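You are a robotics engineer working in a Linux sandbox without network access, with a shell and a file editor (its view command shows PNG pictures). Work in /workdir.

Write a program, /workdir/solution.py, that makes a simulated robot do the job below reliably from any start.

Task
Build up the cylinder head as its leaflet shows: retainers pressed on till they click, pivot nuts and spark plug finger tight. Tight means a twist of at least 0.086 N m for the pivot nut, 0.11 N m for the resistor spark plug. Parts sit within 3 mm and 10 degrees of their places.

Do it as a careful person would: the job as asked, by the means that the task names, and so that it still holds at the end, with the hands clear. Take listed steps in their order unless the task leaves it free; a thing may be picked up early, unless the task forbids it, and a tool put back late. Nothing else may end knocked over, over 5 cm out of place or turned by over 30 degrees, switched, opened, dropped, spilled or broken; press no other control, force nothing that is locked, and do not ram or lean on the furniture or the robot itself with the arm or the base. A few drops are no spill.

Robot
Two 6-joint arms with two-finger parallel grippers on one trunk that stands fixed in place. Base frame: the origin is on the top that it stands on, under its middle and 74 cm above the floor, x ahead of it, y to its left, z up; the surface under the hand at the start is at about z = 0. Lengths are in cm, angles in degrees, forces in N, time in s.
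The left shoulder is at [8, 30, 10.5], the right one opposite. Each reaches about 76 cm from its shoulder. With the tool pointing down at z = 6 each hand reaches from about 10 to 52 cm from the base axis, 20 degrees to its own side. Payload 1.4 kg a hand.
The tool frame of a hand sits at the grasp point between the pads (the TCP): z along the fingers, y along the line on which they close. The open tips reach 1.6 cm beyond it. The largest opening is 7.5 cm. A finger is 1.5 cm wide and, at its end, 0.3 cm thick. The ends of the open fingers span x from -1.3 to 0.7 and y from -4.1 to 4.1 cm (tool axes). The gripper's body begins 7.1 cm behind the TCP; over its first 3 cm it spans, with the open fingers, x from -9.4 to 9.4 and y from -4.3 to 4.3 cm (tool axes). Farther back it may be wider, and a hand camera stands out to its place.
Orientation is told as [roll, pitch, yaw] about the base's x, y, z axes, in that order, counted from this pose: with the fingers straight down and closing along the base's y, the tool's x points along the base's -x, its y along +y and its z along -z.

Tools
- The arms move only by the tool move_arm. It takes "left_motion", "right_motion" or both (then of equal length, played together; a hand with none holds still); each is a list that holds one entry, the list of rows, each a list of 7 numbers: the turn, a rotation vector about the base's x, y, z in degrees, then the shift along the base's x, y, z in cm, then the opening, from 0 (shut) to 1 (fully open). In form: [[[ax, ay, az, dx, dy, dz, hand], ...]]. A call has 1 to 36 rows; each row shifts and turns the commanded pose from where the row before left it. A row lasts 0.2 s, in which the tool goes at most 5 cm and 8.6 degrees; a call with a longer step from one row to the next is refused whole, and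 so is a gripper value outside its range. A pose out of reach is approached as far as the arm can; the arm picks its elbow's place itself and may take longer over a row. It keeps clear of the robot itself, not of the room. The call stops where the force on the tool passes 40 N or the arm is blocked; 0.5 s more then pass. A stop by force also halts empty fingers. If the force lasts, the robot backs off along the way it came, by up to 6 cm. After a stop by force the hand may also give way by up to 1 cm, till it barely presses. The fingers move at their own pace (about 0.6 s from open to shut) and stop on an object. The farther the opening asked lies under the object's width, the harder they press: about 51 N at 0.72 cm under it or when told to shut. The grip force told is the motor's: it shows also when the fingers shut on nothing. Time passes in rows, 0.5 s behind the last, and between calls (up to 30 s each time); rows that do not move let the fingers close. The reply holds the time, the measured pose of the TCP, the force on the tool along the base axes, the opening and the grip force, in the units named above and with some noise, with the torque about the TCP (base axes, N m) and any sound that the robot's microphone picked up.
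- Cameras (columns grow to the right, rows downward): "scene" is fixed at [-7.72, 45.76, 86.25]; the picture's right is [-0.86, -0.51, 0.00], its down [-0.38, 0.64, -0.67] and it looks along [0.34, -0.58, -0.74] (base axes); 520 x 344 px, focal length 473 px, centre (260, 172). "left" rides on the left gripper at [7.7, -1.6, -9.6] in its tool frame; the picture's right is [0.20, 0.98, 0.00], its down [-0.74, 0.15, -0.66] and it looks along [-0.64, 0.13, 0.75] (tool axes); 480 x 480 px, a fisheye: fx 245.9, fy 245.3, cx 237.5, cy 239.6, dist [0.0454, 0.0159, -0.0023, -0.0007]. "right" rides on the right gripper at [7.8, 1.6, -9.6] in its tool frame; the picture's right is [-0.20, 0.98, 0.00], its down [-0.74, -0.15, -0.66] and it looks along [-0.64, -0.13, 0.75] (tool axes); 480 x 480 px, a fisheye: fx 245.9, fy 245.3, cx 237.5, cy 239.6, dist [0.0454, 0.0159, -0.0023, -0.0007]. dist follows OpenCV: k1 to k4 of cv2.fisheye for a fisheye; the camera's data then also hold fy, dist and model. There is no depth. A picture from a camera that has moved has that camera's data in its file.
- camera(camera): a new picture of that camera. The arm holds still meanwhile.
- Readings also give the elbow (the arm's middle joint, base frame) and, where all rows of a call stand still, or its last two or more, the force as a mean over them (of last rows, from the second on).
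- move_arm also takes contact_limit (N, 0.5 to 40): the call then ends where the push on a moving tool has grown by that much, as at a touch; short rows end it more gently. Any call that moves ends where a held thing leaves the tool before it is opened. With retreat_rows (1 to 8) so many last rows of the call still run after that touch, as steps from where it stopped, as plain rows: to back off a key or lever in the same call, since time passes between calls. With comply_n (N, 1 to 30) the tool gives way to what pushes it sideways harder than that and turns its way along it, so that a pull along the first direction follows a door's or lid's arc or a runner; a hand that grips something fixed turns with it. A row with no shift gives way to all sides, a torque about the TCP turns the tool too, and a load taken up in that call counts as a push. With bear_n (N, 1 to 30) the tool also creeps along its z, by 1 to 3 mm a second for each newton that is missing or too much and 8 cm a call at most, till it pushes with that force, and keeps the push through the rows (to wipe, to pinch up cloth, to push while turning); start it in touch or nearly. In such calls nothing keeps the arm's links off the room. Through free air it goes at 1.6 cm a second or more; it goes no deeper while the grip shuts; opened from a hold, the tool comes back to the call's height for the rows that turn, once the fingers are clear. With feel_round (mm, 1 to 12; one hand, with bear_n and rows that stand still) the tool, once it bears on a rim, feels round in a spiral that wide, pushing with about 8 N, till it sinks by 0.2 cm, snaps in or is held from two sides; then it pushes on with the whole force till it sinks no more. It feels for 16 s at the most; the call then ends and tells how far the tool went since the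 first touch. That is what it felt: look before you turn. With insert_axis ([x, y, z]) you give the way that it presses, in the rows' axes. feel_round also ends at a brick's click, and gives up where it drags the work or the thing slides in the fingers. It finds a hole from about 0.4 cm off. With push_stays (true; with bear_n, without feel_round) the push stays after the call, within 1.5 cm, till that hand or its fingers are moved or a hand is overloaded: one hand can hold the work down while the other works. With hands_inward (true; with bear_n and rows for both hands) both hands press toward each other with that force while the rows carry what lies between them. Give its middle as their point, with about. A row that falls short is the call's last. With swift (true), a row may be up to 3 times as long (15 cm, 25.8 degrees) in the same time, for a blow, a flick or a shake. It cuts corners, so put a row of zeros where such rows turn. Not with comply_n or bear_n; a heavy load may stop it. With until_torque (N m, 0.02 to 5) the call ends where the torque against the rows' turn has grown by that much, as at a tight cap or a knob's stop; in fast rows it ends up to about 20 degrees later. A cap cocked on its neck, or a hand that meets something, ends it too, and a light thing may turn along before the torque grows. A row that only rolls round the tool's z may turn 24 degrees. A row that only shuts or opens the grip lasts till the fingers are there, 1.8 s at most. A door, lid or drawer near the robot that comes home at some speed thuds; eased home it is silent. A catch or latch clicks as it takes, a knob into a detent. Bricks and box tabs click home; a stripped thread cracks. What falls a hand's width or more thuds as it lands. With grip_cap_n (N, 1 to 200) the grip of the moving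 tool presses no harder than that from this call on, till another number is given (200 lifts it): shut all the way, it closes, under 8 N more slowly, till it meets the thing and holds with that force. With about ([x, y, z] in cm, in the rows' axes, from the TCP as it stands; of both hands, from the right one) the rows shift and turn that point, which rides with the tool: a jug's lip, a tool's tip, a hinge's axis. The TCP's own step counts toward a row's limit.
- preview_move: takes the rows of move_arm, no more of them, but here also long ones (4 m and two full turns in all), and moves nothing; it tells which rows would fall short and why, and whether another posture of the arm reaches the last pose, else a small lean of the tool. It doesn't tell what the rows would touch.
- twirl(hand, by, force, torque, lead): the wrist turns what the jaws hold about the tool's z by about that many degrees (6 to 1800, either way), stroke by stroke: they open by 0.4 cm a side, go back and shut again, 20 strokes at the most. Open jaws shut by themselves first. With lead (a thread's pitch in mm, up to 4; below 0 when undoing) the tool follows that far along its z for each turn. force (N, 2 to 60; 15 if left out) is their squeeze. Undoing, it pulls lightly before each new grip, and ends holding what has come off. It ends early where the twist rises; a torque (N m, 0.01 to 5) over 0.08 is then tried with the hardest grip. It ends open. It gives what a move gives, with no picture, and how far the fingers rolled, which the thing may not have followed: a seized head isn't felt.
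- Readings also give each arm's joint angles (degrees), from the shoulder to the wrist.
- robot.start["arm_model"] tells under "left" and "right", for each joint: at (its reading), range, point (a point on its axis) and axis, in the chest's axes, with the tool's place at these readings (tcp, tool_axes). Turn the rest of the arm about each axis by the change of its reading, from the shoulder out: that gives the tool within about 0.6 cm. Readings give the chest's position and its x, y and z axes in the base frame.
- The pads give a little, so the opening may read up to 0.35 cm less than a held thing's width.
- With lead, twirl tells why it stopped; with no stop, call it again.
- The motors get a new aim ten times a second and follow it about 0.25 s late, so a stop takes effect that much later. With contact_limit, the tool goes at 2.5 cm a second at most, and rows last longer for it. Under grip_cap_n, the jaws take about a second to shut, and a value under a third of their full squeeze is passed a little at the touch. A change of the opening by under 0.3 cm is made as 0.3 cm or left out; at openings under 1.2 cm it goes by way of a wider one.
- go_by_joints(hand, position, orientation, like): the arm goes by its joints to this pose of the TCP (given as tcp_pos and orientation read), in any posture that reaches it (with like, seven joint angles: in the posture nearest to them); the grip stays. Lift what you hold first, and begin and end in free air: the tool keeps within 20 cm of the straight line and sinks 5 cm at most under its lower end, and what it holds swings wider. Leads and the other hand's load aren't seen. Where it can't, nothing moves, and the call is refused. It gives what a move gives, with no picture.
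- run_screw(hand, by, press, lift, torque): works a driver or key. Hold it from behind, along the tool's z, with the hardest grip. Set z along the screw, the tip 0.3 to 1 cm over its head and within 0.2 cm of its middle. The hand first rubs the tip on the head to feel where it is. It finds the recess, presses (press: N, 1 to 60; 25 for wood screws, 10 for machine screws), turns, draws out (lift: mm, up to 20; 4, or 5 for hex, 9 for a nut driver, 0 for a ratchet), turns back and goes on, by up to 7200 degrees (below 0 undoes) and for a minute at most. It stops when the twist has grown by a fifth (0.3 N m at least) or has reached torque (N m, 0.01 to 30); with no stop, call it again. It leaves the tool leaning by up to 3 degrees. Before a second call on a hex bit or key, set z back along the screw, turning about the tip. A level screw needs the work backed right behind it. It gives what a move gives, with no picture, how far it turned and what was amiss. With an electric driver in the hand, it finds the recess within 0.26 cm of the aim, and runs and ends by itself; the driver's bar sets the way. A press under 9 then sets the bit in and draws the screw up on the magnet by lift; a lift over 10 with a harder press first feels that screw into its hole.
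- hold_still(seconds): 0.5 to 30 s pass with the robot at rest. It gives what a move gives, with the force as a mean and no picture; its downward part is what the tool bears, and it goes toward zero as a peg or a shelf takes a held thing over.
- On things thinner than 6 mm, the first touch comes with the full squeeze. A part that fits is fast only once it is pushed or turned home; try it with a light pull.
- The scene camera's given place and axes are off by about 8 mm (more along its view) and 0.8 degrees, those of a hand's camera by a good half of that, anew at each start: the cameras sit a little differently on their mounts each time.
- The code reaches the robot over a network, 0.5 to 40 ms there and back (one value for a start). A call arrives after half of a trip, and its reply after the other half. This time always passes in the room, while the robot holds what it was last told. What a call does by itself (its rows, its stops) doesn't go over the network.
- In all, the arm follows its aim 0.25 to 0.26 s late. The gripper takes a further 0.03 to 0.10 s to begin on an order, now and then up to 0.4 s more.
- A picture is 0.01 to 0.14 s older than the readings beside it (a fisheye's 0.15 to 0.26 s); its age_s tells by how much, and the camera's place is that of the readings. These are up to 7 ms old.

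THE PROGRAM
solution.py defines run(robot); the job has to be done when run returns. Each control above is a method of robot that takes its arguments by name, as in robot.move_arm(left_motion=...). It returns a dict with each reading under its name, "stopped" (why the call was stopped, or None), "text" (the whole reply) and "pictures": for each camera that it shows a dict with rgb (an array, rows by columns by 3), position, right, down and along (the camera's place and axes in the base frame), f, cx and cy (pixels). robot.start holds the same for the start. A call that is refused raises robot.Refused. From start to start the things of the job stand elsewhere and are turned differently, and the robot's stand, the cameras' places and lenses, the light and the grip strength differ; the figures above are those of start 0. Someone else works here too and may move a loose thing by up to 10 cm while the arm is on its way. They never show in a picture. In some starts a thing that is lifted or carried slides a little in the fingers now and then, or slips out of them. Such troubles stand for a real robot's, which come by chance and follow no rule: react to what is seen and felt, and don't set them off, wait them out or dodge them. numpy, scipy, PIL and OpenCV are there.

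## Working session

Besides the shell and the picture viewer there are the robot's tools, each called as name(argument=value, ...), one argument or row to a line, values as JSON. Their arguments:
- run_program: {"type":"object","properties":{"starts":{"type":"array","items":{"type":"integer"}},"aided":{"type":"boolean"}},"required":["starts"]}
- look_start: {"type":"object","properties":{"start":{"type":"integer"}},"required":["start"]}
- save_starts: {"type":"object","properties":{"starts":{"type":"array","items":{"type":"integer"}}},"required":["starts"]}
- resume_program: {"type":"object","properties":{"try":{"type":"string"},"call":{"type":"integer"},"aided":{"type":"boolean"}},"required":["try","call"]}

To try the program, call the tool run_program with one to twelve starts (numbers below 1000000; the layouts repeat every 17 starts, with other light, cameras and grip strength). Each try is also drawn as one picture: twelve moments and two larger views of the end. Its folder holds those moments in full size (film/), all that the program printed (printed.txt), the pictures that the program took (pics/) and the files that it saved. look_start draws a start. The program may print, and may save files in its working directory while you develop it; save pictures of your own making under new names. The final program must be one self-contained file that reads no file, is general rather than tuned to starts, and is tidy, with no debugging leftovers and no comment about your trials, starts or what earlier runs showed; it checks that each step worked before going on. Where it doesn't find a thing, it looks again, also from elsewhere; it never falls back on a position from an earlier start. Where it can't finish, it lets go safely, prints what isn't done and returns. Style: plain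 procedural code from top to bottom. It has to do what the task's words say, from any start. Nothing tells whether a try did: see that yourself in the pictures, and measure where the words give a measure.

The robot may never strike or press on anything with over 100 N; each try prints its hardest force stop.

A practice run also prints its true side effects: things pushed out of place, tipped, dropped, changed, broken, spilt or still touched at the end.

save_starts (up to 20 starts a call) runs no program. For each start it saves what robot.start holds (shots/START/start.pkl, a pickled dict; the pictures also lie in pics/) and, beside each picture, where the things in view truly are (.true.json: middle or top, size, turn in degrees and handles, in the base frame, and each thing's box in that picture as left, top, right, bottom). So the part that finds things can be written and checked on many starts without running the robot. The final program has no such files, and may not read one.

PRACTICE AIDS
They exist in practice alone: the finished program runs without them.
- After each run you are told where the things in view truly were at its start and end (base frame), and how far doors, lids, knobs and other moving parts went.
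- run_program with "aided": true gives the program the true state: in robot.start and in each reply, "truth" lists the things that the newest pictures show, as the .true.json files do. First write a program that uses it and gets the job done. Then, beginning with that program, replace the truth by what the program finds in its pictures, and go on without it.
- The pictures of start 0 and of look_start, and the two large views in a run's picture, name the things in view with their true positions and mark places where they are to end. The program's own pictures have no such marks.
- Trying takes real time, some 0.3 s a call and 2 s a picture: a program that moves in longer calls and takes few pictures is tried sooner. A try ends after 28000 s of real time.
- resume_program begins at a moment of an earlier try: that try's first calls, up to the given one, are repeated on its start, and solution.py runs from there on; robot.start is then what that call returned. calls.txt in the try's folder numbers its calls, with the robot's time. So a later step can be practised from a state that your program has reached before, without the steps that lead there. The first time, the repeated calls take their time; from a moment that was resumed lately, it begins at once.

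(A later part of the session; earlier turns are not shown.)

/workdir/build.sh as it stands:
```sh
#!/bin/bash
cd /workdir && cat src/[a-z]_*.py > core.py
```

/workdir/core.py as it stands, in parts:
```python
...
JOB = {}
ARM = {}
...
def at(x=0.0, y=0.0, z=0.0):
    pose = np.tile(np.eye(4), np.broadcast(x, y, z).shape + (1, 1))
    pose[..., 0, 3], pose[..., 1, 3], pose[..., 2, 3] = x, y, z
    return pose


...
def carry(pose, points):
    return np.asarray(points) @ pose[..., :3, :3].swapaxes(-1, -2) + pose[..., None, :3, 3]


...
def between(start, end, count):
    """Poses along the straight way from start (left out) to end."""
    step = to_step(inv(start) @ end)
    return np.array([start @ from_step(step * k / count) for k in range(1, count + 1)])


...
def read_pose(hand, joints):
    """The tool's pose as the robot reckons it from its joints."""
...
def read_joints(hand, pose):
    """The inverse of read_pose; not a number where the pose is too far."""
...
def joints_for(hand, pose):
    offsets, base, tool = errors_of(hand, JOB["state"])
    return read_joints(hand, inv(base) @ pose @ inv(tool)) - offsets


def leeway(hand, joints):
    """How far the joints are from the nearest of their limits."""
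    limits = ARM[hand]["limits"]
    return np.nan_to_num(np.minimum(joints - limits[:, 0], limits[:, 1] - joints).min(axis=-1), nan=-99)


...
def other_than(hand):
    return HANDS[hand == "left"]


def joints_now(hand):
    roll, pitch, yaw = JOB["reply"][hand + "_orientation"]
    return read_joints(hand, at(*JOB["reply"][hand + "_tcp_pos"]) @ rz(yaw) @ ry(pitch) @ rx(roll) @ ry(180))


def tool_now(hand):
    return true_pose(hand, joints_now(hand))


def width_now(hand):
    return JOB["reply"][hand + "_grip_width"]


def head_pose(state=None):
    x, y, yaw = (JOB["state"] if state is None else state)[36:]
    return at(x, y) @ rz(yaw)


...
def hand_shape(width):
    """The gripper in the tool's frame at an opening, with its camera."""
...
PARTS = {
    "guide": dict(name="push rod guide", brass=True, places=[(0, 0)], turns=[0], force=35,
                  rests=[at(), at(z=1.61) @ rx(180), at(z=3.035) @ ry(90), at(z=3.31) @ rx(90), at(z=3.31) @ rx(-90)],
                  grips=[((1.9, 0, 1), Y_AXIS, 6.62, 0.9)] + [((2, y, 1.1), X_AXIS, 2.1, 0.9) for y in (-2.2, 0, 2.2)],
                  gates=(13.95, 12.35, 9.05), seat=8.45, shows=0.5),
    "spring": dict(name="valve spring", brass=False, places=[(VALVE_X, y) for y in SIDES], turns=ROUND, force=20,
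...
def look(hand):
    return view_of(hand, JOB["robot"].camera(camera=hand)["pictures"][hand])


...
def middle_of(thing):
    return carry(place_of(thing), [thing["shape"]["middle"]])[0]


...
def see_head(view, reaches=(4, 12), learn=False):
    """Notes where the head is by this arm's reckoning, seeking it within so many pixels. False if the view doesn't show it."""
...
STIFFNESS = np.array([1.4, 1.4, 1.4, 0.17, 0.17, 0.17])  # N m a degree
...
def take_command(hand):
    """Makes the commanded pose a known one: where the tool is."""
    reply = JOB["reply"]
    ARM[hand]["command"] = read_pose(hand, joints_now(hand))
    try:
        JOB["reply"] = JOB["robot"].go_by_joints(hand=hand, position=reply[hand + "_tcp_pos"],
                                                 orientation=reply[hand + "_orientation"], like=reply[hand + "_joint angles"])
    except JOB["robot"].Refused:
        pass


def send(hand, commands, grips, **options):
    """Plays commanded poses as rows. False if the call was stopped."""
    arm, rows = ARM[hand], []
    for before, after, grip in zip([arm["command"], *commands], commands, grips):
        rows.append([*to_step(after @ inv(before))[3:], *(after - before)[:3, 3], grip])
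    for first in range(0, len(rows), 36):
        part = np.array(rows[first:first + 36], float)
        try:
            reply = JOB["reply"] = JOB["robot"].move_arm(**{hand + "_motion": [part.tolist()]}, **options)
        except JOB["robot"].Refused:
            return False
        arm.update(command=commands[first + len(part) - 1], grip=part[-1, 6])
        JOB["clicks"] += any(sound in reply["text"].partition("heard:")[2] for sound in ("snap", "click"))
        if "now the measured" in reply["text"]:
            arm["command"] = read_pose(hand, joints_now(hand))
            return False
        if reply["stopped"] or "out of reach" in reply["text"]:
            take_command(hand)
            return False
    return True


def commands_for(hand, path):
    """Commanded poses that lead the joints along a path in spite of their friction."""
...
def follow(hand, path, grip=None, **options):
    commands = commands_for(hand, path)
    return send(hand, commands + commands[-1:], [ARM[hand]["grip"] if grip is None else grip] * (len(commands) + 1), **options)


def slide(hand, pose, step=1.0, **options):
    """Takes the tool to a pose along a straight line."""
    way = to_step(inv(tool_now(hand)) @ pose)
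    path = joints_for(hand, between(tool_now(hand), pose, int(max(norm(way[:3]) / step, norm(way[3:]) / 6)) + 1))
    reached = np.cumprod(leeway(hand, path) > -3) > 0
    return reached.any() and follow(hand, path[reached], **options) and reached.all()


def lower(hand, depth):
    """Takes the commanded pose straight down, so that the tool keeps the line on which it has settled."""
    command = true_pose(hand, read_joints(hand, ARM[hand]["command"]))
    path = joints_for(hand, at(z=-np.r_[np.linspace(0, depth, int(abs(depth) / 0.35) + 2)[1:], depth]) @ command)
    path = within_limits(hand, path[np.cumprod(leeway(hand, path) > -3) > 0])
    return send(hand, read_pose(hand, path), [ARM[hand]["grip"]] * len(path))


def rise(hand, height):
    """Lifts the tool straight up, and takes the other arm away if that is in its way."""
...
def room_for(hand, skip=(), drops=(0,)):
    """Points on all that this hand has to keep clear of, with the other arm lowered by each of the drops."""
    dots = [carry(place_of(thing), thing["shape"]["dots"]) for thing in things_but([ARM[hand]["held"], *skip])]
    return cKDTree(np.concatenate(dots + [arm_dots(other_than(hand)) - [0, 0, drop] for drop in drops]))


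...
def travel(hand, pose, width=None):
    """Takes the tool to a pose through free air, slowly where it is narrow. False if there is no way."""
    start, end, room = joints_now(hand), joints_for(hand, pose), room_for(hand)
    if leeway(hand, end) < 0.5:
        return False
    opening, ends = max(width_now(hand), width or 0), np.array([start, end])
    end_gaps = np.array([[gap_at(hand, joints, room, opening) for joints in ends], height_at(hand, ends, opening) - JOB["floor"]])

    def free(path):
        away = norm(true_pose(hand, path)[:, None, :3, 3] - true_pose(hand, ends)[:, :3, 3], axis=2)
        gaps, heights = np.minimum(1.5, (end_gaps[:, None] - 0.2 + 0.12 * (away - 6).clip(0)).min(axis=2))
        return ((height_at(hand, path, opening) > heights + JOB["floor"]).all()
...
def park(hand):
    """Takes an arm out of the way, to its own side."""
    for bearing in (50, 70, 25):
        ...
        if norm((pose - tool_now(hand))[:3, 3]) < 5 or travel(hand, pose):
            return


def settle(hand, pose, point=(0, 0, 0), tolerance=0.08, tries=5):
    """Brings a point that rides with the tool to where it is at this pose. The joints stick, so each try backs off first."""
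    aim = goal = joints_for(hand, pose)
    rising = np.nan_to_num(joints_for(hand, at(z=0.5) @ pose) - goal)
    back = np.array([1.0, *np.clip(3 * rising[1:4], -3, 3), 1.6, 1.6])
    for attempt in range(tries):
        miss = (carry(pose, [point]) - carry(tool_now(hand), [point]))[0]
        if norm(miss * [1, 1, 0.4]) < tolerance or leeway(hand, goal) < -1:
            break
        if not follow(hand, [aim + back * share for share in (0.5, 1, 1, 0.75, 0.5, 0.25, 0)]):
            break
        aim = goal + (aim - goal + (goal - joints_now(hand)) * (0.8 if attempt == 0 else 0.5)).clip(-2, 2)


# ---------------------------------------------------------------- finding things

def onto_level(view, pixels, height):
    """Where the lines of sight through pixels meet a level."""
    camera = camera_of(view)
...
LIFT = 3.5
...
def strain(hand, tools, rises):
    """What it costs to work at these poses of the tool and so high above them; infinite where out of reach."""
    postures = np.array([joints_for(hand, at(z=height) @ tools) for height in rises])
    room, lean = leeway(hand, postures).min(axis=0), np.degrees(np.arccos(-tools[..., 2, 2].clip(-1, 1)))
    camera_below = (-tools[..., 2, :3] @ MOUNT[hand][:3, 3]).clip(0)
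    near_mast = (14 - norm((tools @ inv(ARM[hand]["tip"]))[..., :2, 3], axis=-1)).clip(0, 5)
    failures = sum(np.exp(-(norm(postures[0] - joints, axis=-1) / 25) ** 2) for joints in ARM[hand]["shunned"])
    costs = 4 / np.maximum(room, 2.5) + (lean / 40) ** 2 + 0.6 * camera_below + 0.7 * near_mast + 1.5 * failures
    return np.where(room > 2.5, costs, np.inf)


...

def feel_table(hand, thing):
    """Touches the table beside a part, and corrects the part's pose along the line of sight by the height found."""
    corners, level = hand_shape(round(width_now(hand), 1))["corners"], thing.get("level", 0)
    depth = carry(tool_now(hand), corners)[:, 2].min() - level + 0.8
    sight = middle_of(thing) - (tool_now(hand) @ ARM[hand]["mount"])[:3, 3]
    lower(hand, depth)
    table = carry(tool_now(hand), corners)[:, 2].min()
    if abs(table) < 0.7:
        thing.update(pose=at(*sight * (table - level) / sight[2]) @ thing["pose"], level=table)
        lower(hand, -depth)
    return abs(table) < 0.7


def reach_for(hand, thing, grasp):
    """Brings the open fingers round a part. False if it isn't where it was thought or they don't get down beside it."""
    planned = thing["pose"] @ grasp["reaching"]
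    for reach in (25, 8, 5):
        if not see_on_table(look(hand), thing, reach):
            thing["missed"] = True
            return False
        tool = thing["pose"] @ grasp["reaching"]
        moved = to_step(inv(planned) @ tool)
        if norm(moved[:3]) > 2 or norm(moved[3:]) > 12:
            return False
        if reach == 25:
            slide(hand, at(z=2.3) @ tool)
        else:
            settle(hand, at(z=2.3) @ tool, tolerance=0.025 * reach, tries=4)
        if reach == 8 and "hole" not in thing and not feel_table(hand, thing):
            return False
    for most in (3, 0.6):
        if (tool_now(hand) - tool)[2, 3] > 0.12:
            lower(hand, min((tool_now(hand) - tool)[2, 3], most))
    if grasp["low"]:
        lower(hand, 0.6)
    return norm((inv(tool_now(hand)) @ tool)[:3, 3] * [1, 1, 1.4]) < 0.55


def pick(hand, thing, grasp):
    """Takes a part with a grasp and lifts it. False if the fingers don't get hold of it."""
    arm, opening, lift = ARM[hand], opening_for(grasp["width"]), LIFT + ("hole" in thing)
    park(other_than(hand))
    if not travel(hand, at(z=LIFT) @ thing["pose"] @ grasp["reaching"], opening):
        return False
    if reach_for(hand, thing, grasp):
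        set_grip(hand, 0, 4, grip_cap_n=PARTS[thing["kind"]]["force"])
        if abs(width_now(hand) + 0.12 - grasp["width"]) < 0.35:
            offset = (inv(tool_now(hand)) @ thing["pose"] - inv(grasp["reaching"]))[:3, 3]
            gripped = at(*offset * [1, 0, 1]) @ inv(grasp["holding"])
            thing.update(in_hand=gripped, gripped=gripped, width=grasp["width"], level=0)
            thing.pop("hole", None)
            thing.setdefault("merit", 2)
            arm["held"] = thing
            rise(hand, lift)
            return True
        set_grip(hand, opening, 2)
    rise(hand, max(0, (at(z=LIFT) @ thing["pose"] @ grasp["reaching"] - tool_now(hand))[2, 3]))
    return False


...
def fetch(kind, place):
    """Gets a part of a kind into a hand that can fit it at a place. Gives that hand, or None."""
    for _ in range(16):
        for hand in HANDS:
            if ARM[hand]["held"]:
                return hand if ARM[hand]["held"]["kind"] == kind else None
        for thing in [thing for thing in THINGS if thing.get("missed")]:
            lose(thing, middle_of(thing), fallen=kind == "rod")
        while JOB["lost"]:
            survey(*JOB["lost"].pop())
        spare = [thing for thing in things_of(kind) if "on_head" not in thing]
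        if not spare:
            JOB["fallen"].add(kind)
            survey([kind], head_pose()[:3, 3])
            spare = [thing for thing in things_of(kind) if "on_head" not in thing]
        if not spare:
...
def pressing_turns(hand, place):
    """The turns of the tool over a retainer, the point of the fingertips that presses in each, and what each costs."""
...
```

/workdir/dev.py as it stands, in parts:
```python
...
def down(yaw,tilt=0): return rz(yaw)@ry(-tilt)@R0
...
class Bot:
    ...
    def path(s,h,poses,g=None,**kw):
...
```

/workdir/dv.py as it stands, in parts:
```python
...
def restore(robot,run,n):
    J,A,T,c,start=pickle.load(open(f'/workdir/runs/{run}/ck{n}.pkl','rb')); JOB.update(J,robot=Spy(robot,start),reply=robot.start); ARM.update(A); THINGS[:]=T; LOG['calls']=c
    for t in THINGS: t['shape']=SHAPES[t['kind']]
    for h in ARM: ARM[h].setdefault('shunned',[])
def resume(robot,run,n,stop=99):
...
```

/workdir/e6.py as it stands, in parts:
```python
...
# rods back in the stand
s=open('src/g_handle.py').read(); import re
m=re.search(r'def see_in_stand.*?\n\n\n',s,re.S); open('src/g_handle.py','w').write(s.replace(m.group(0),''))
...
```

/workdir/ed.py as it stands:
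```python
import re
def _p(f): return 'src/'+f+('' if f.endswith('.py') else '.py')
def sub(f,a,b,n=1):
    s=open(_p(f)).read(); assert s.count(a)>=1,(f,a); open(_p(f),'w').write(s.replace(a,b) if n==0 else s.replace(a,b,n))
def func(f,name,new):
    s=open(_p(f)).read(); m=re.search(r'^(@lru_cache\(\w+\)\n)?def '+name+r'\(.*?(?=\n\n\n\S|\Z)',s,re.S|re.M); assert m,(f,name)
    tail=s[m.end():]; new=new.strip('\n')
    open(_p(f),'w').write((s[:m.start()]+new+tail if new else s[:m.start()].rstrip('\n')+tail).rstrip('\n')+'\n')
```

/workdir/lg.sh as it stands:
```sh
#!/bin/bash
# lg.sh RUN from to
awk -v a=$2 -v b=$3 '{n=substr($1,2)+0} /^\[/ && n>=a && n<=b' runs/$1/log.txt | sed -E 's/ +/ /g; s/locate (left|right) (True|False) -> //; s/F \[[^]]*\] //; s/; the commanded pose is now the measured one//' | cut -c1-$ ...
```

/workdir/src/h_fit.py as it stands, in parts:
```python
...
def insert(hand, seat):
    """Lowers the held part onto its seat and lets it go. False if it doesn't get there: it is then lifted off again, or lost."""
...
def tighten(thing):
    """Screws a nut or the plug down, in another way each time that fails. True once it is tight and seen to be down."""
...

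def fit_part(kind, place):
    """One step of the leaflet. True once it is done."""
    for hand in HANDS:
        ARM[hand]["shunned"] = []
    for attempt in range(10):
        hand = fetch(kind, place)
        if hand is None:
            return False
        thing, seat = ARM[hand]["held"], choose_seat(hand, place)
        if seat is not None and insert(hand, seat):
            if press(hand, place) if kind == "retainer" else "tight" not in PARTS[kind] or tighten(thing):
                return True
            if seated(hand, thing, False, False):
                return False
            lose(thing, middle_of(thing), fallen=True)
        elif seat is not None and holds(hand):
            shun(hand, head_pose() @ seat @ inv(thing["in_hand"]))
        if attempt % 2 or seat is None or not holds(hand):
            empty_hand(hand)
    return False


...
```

```bash
cd /workdir; python3 - <<'E'
from ed import *
sub('d_move','''    ARM[hand]["command"] = read_pose(hand, joints_now(hand))
    try:''','''    ARM[hand].update(command=read_pose(hand, joints_now(hand)), adrift=False)
    try:''')
sub('d_move','''            arm["command"] = read_pose(hand, joints_now(hand))
            return False''','''            arm.update(command=read_pose(hand, joints_now(hand)), adrift=True)
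            return False''')
sub('d_move','''    start, end, room = joints_now(hand), joints_for(hand, pose), room_for(hand)
''','''    if ARM[hand]["adrift"]:
        take_command(hand)
    start, end, room = joints_now(hand), joints_for(hand, pose), room_for(hand)
''')
func('d_move','settle','''
def settle(hand, pose, point=(0, 0, 0), tolerance=0.08, tries=5):
    """Brings a point that rides with the tool to where it is at this pose, and gives by how much it still misses.

    The joints stick, so each try backs off first.
    """
    aim = goal = joints_for(hand, pose)
    rising = 3 * np.nan_to_num(joints_for(hand, at(z=0.5) @ pose) - goal)[1:4]
    back = np.r_[1, rising * min(1, 5 / (abs(rising).max() + 1e-9)), 1.6, 1.6]
    for attempt in range(tries + 1):
        miss = norm((carry(pose, [point]) - carry(tool_now(hand), [point])) * [1, 1, 0.4])
        if miss < tolerance or attempt == tries or leeway(hand, goal) < -1:
            break
        if not follow(hand, [aim + back * share for share in (0.5, 1, 1, 0.75, 0.5, 0.25, 0)]):
            return np.inf
        aim = goal + (aim - goal + (goal - joints_now(hand)) * (0.8 if attempt == 0 else 0.5)).clip(-2, 2)
    return miss
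''')
sub('g_handle','''            slide(hand, at(z=2.3) @ tool)
        else:
            settle(hand, at(z=2.3) @ tool,''','''            slide(hand, at(z=2.9) @ tool)
        else:
            settle(hand, at(z=2.6) @ tool,''')
sub('g_handle','for most in (3, 0.6):','for most in (3.3, 0.6):')
sub('g_handle','fallen=kind == "rod")','fallen=thing["kind"] in ("rod", "spring"))')
sub('dv'.replace('dv','../dv'),"ARM[h].setdefault('shunned',[])","ARM[h].setdefault('shunned',[]); ARM[h].setdefault('adrift',False)")
E
./lg.sh 034_start30 640 735 210 | grep -v "see_on_table.*True" | head -50; grep -n "press" runs/034_start30/log.txt | head -3 | cut -c1-100
```

```text
[642] ! move_arm pick/reach_for/feel_table ["left hand out of reach, approached as far as the arm can: row 5 (row 5: the arm would meet the robot's body; short by 0.3 cm and 0.0 degrees)"]
[644] feel_table left rocker -> True 3.50 
[650] ! move_arm pick ['stopped in row 1 (left hand): the force on the tool passed its limit at 40 N (the readings are from after the stop)']
[652] pick left rocker {} -> False w 2.94 T[12.2, -20.6, 0.9] y122.0 t0 z[0.0, 1.7] 
[652] choose_move rocker (0,2.10) -> (15.29,left,{},[28.05 33.92 0. ]) at [ 12.59 -19.43 1.46] lean 22 skew 2.0 w 1.94 (3s)
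[656] pick left rocker {} -> False w 3.24 T[12.2, -20.6, 0.9] y122.0 t0 z[0.0, 1.7] 
[656] choose_move rocker (0,2.10) -> (8.51,left,{},None) at [ 11.54 -20.41 1.46] lean 45 skew 0.0 w 1.94 
[658] ! move_arm pick/travel ["left hand out of reach, approached as far as the arm can: row 21 (row 21: the arm would meet the robot's body; short by 0.3 cm and 2.0 degrees)"]
[659] travel left [ 11.83 -20.21 5.85] 3.14 -> False NO WAY 
[659] pick left rocker {} -> False w 3.24 T[12.2, -20.6, 0.9] y122.0 t0 z[0.0, 1.7] 
[659] choose_move rocker (0,2.10) -> (10.01,left,{},None) at [ 11.54 -20.41 1.46] lean 45 skew 0.0 w 1.94 
[662] ! move_arm pick/reach_for ["left hand out of reach, approached as far as the arm can: row 2 (row 2: the arm would meet the robot's body; short by 1.0 cm and 1.0 degrees)"]
[662] REFUSED go_by_joints it found no way there; nothing moved
[665] ! move_arm pick/reach_for/settle ["left hand out of reach, approached as far as the arm can: row 7 (row 7: the arm would meet the robot's body; short by 0.5 cm and 1.0 degrees)"]
[667] ! move_arm pick/reach_for/feel_table ["left hand out of reach, approached as far as the arm can: row 4 (row 4: the arm would meet the robot's body; short by 0.4 cm and 0.0 degrees)"]
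[668] feel_table left rocker -> False 3.55 
[669] pick left rocker {} -> False w 3.24 T[12.2, -20.6, 0.9] y122.0 t0 z[0.0, 1.7] 
[669] choose_move rocker (0,2.10) -> (7.53,right,{},None) at [ 12.8 -19.5 1.46] lean 30 skew 0.0 w 1.94 
[679] feel_table right rocker -> True 2.69 
[685] pick right rocker {} -> True w 1.86 T[12.6, -20.5, 3.7] y122.0 t0 z[2.8, 4.6] 
[690] watch left rocker right (-3,0,1.63,3.25) -> True 
[692] [ 0.22 2.08 14.76] tilt [2.5 0.42] s 0.65 0.10 ih [-0.06 0. 0.07 -2.19] w 1.86 T[27.1, 8.1, 15.7] y-91.0 t1 z[14.8, 16.6] 
[697] [-0.21 2.23 14.65] tilt [-4.39 0.06] s 0.68 -0.00 ih [ 0.06 0.05 -0.16 1.99] w 1.86 T[26.6, 8.3, 15.3] y-91.0 t3 z[14.2, 16.3] 
[702] [-0.07 2.18 13.96] tilt [4.8 0.36] s 0.70 0.02 ih [-0.09 0.01 0.1 -2.53] w 1.86 T[26.9, 8.2, 14.9] y-90.0 t1 z[14.0, 15.8] 
[709] [-0.1 2.07 14.42] tilt [ 0.26 -0.2 ] s 0.68 -0.06 ih [-0.16 0.05 0.02 -3.14] w 1.83 T[26.8, 8.1, 15.0] y-90.0 t2 z[14.1, 16.0] 
[715] [-0.13 2.09 13.9 ] tilt [6.22 0.43] s 0.67 -0.07 ih [-0.37 0.01 0.32 -9.16] w 1.83 T[26.9, 8.1, 14.8] y-90.0 t1 z[13.9, 15.8] 
[720] [ 0.1 2.07 14.69] tilt [-2.53 -0.08] s 0.67 -0.03 ih [-0.12 0.05 0.03 -6.37] w 1.83 T[26.9, 8.1, 15.2] y-91.0 t5 z[14.1, 16.3] 
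[728] [ 0.06 2.05 13.18] tilt [-1.04 0.22] s 0.67 0.01 ih [-0.1 0.07 -0.02 -5.51] w 1.83 T[26.9, 8.1, 13.7] y-90.0 t2 z[12.7, 14.7] 
[731] [ 0.04 2.05 12.57] tilt [-0.47 0.18] s 0.66 -0.01 ih [-0.08 0.06 -0.05 -6.59] w 1.83 T[26.9, 8.1, 13.0] y-90.0 t2 z[12.1, 14.0] 
[734] [ 0.09 2.04 12.18] tilt [-1.67 -0.65] s 0.66 0.02 ih [-0.31 0.06 0.29 -5.51] w 1.83 T[26.9, 8.1, 13.1] y-89.0 t3 z[12.1, 14.0] 
[734] pass_gates right [ 0. 2.1 12.1] True -> True 
122:[386]  ! move_arm press ['heard: snap']
123:[388] press left (-2.50,-2.10) -> True  
148:[457]  ! move_arm press ['heard: snap']
```

```bash
cd /workdir; python3 - <<'E'
from ed import *
func('g_handle','feel_table','''
def feel_table(hand, thing):
    """Touches the table beside a part, and corrects the part's pose along the line of sight by the height found."""
    corners = hand_shape(round(width_now(hand), 1))["corners"]
    depth = carry(tool_now(hand), corners)[:, 2].min() + 0.8
    sight = middle_of(thing) - (tool_now(hand) @ ARM[hand]["mount"])[:3, 3]
    if not lower(hand, depth) or abs(table := carry(tool_now(hand), corners)[:, 2].min()) > 0.7:
        return False
    thing.update(pose=at(*sight * table / sight[2]) @ thing["pose"], level=table)
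    return lower(hand, -depth)
''')
sub('g_handle','''        if reach == 25:
            slide(hand, at(z=2.9) @ tool)
        else:
            settle(hand, at(z=2.6) @ tool, tolerance=0.025 * reach, tries=4)
''','''        if not (slide(hand, at(z=2.9) @ tool) if reach == 25 else settle(hand, at(z=2.6) @ tool, tolerance=0.025 * reach, tries=4) < 0.45):
            return False
''')
sub('g_handle','''            thing.update(in_hand=gripped, gripped=gripped, width=grasp["width"], level=0)''','''            thing.update(in_hand=gripped, gripped=gripped, width=grasp["width"])
            thing.pop("level", None)''')
sub('g_handle','''    rise(hand, max(0, (at(z=LIFT)''','''    thing["pose"] = at(z=-thing.pop("level", 0)) @ thing["pose"]
    rise(hand, max(0, (at(z=LIFT)''')
sub('f_plan','''    near_mast = (14 - norm((tools @ inv(ARM[hand]["tip"]))[..., :2, 3], axis=-1)).clip(0, 5)
''','''    base = ARM[hand]["base"]
    span = (tools @ inv(ARM[hand]["tip"]))[..., :2, 3] - base
    near_mast = (14 - norm(base + span * (-span @ base / (span ** 2).sum(axis=-1)).clip(0, 1)[..., None], axis=-1)).clip(0, 5)
''')
func('h_fit','press','''
def bear_down(hand, point):
    """Pushes straight down with a point of the tool, ever harder, till something clicks, and eases off. True if it clicked."""
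    arm, joints, clicks = ARM[hand], joints_now(hand), JOB["clicks"]
    start = read_joints(hand, arm["command"])
    lever = carry(read_pose(hand, joints + 0.01 * np.eye(6)), [point])[:, 0, 2] - carry(read_pose(hand, joints), [point])[0, 2]
    for force in (5, 10, 15, 20, 25, 30, 34, 38):
        command = read_pose(hand, start - force * np.degrees(lever) / STIFFNESS)
        if not send(hand, between(arm["command"], command, 4), [arm["grip"]] * 4) or JOB["clicks"] > clicks:
            break
    send(hand, between(arm["command"], read_pose(hand, start), 8), [arm["grip"]] * 8)
    return JOB["clicks"] > clicks


def press(hand, place):
    """Presses a retainer home with the fingertips on both sides of the valve's stem. True once it clicks."""
    turns, tip, costs = pressing_turns(hand, place)

    def tips_at(height):
        return ARM[hand]["head"] @ at(*place, height) @ turn @ at(*-tip)

    for _ in range(6):
        turn = turns[costs.argmin()]
        costs += 0.5 * (norm(turns - turn, axis=(1, 2)) < 0.7)
        if travel(hand, tips_at(14.5), 1.15):
            slide(hand, tips_at(13))
            see_head(look(hand))
            clicked = settle(hand, tips_at(13), tip, 0.06) < 0.3 and lower(hand, 1.2) and bear_down(hand, tip)
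            slide(hand, tips_at(15.5))
            if clicked:
                return True
        park(other_than(hand))
    return False
''')
E
./build.sh; cat t_plan.py | head -40
```

```text
from dv import *
for s in map(int,sys.argv[1:]):
    offline(s); print('start',s,JOB['state'][36:],len(THINGS)); core.choose_move=choose_move
    for kind,place in STEPS:
        th=[t for t in things_of(kind) if 'on_head' not in t]
        if not th: print('  missing',kind); continue
        th=th[0]; out=[];t0=time.time(); p0=th['pose'][:2,3].round()
        for n in range(4):
            m=choose_move(th,place)
            if m[1] is None: out.append('NONE'); break
            out.append(f"{m[0]:.1f} {m[1]} "+descr_move(m,th,place).split('] ')[1])
            if m[3] is None: break
            th['pose']=m[3]
        th['on_head']=seats_at(kind,place)[0]@at(z=-2.8*(kind=='rod'))
        if len(out)>1 or 'NONE' in out or float(out[0].split()[0])>2.5 or time.time()-t0>3: print('  ',kind,p0,out,round(time.time()-t0,1))
```

```bash
cd /workdir; grep -E "left the tool|thud" runs/0{29,3[0-4]}_*/log.txt | sed -E 's/runs\///; s/\/log.txt//; s/ +/ /g; s/; the commanded pose is now the measured one//; s/move_arm //' | cut -c1-170; (OMP_NUM_THREADS=1 python3 t_plan.py 13 8 5 | cut -c1-170) 2>&1 | head -50
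```

```text
029_start0:[112] ! pick/travel ['stopped in row 8 (right hand): the held thing left the tool']
029_start0:[114] ! pick/travel ['stopped in row 10 (right hand): the held thing left the tool']
029_start12:[859] ! tighten ['stopped in row 7 (right hand): the held thing left the tool']
029_start12:[1003] ! tighten ['stopped in row 7 (right hand): the held thing left the tool']
029_start12:[1004] ! tighten ['stopped in row 5 (right hand): the held thing left the tool']
029_start4:[600] ! pick/travel ['heard: thud']
029_start7:[766] ! tighten ['stopped in row 6 (left hand): the held thing left the tool']
029_start9:[964] ! tighten ['stopped in row 7 (right hand): the held thing left the tool']
029_start9:[1145] ! tighten ['stopped in row 4 (right hand): the held thing left the tool']
030_start27:[1166] ! insert/align/settle ['stopped in row 5 (left hand): the held thing left the tool']
030_start38:[136] ! pick/rise ['stopped in row 5 (right hand): the held thing left the tool']
032_start13:[292] ! insert/pass_gates ['stopped in row 6 (left hand): the held thing left the tool']
032_start27:[972] ! tighten/screw ['stopped in row 4 (right hand): the held thing left the tool']
032_start27:[988] ! tighten/screw ['stopped in row 1 (right hand): the held thing left the tool']
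032_start27:[1048] ! tighten/screw ['stopped in row 2 (right hand): the held thing left the tool']
032_start27:[1108] ! tighten/screw ['stopped in row 2 (right hand): the held thing left the tool']
032_start27:[1132] ! tighten/screw ['stopped in row 2 (right hand): the held thing left the tool']
032_start27:[1140] ! tighten/screw ['stopped in row 2 (right hand): the held thing left the tool']
032_start27:[1160] ! tighten/screw ['stopped in row 2 (right hand): the held thing left the tool']
032_start27:[1208] ! tighten/screw ['stopped in row 2 (right hand): the held thing left the tool']
032_start27:[1435] ! tighten/screw ['stopped in row 1 (right hand): the held thing left the tool']
032_start27:[1512] ! tighten/screw ['stopped in row 3 (right hand): the held thing left the tool']
032_start27:[1531] ! tighten/screw ['stopped in row 2 (right hand): the held thing left the tool']
032_start27:[1539] ! tighten/screw ['stopped in row 2 (right hand): the held thing left the tool']
032_start38:[409] ! pick/rise ['stopped in row 5 (right hand): the held thing left the tool']
032_start38:[721] ! insert/travel ['heard: thud', 'stopped in row 29 (right hand): the held thing left the tool']
034_start30:[556] ! pick/rise ['stopped in row 5 (right hand): the held thing left the tool']
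034_start39:[492] ! pick/rise ['stopped in row 6 (right hand): the held thing left the tool']
034_start41:[924] ! insert/travel ['stopped in row 4 (left hand): the held thing left the tool']
034_start42:[701] ! insert/travel ['stopped in row 8 (left hand): the held thing left the tool']
start 13 [27.  6.  0.] 18
   guide [41. 24.] ['9.8 left lean 15 skew 0.0 w 6.62'] 1.2
   spring [37.  4.] ['4.9 left lean 15 skew 0.0 w 2.1'] 1.1
   spring [25. 21.] ['4.8 left lean 15 skew 0.0 w 2.1'] 0.8
   retainer [30. 22.] ['4.8 left lean 10 skew 0.0 w 2.2'] 2.3
   retainer [-1. 21.] ['7.0 left lean 35 skew 0.0 w 2.2'] 2.4
   rod [ 31. -10.] ['5.4 left lean 25 skew 0.0 w 0.6'] 0.3
   rod [ 31. -14.] ['5.5 left lean 30 skew 0.0 w 0.6'] 0.2
   rocker [ 15. -20.] ['11.6 left lean 35 skew 0.0 w 5.95', '4.9 left lean 15 skew 0.0 w 1.94'] 1.6
   rocker [ 22. -22.] ['5.5 right lean 20 skew 0.0 w 1.94'] 0.3
   nut [11. 17.] ['14.7 left lean 25 skew 0.0 w 1.73', '7.0 left lean 45 skew 0.0 w 1.73'] 1.5
   nut [ 36. -14.] ['9.7 left lean 15 skew 0.0 w 1.73'] 0.4
   plug [ 17. -19.] ['10.2 right lean 20 skew 0.0 w 2.17'] 0.6
start 8 [37. -4.  0.] 18
   guide [41. 10.] ['12.9 left lean 30 skew 0.0 w 6.62'] 0.3
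   spring [47. 19.] ['5.4 left lean 25 skew 0.0 w 2.1'] 0.7
   spring [ 45. -13.] ['5.0 right lean 20 skew 0.0 w 2.1'] 0.5
   retainer [37. 19.] ['5.3 left lean 25 skew 0.0 w 2.2'] 1.3
   retainer [30. 13.] ['5.1 left lean 20 skew 0.0 w 2.2'] 2.4
   rod [ 41. -20.] ['5.5 right lean 25 skew 0.0 w 0.6'] 0.2
   rod [ 41. -24.] ['5.5 right lean 30 skew 0.0 w 0.6'] 0.2
   rocker [23.  7.] ['5.0 right lean 20 skew 0.0 w 1.94'] 0.3
   rocker [47. -4.] ['18.0 right lean 20 skew 3.0 w 1.94', '5.2 right lean 25 skew 0.0 w 1.94'] 1.3
   nut [ 33. -14.] ['7.4 right lean 30 skew 0.0 w 1.73'] 0.3
   nut [ 21. -16.] ['7.2 right lean 35 skew 0.0 w 1.73'] 0.4
   plug [41.  7.] ['6.8 right lean 45 skew 0.0 w 2.17'] 0.2
start 5 [37. -4.  0.] 18
   guide [26. 14.] ['14.6 left lean 5 skew 0.0 w 6.62', '10.3 right lean 20 skew 0.0 w 6.62'] 0.8
   spring [39. 13.] ['5.2 right lean 25 skew 0.0 w 2.1'] 0.6
   spring [37. 20.] ['5.3 left lean 20 skew 0.0 w 2.1'] 1.0
   retainer [44.  8.] ['5.3 left lean 25 skew 0.0 w 2.2'] 1.3
   retainer [34.  8.] ['5.1 left lean 20 skew 0.0 w 2.2'] 1.6
   rod [ 41. -20.] ['5.5 right lean 25 skew 0.0 w 0.6'] 0.2
   rod [ 41. -24.] ['5.5 right lean 30 skew 0.0 w 0.6'] 0.2
   rocker [18. -7.] ['5.0 right lean 20 skew 0.0 w 1.94'] 0.3
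   rocker [ 32. -32.] ['9.5 right lean 0 skew 0.0 w 1.94', '5.2 right lean 25 skew 0.0 w 1.94'] 0.5
   nut [ 21. -15.] ['11.4 right lean 5 skew 0.0 w 1.73', '7.0 right lean 40 skew 0.0 w 1.73'] 0.7
   nut [ 32. -25.] ['7.4 right lean 30 skew 0.0 w 1.73'] 0.3
   plug [ 28. -13.] ['6.9 right lean 45 skew 0.0 w 2.17'] 0.2
```

```bash
cd /workdir; python3 - <<'E'
from ed import *
sub('d_move','''    commands = commands_for(hand, path)
''','''    commands = commands_for(hand, [joints for joints in path if np.isfinite(joints).all()])
''')
sub('h_fit','''    turns, tip, costs = pressing_turns(hand, place)

''','''    turns, tip, costs = pressing_turns(hand, place)
    ARM[hand]["head"] = head_pose()

''')
sub('h_fit','''            if press(hand, place) if kind == "retainer" else "tight" not in PARTS[kind] or tighten(thing):
                return True
''','''            if fasten(hand, thing, place):
                return True
''')
sub('h_fit','''def fit_part(kind, place):''','''def fasten(hand, thing, place):
    """Presses a seated retainer home or screws a nut or the plug down. Other parts just rest."""
    if thing["kind"] == "retainer":
        return press(hand, place) or press(other_than(hand), place)
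    return "tight" not in PARTS[thing["kind"]] or tighten(thing)


def fit_part(kind, place):''')
sub('h_fit','''        costs += 0.5 * (norm(turns - turn, axis=(1, 2)) < 0.7)
        if travel''','''        costs += 0.5 * (norm(turns - turn, axis=(1, 2)) < 0.7)
        park(other_than(hand))
        if costs.min() < np.inf and travel''')
sub('h_fit','''                return True
        park(other_than(hand))
    return False


def turning_pose''','''                return True
    return False


def turning_pose''')
sub('h_fit','''    turns, tip, costs = pressing_turns(hand, place)
    ARM''','''    turns, tip, costs = pressing_turns(hand, place)
    ARM''')
E
./build.sh; grep -n "def press" -A22 src/h_fit.py | tail -24; python3 -c "import core"; cp -r src src_037
cat > solution.py <<'E'
import sys; sys.path.insert(0,'/workdir')
from dv import run
E
```

```text
--
174:def press(hand, place):
175-    """Presses a retainer home with the fingertips on both sides of the valve's stem. True once it clicks."""
176-    turns, tip, costs = pressing_turns(hand, place)
177-    ARM[hand]["head"] = head_pose()
178-
179-    def tips_at(height):
180-        return ARM[hand]["head"] @ at(*place, height) @ turn @ at(*-tip)
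181-
182-    for _ in range(6):
183-        turn = turns[costs.argmin()]
184-        costs += 0.5 * (norm(turns - turn, axis=(1, 2)) < 0.7)
185-        park(other_than(hand))
186-        if costs.min() < np.inf and travel(hand, tips_at(14.5), 1.15):
187-            slide(hand, tips_at(13))
188-            see_head(look(hand))
189-            clicked = settle(hand, tips_at(13), tip, 0.06) < 0.3 and lower(hand, 1.2) and bear_down(hand, tip)
190-            slide(hand, tips_at(15.5))
191-            if clicked:
192-                return True
193-    return False
194-
195-
196-def turning_pose(thing, yaw, lean, height=0.0):
```

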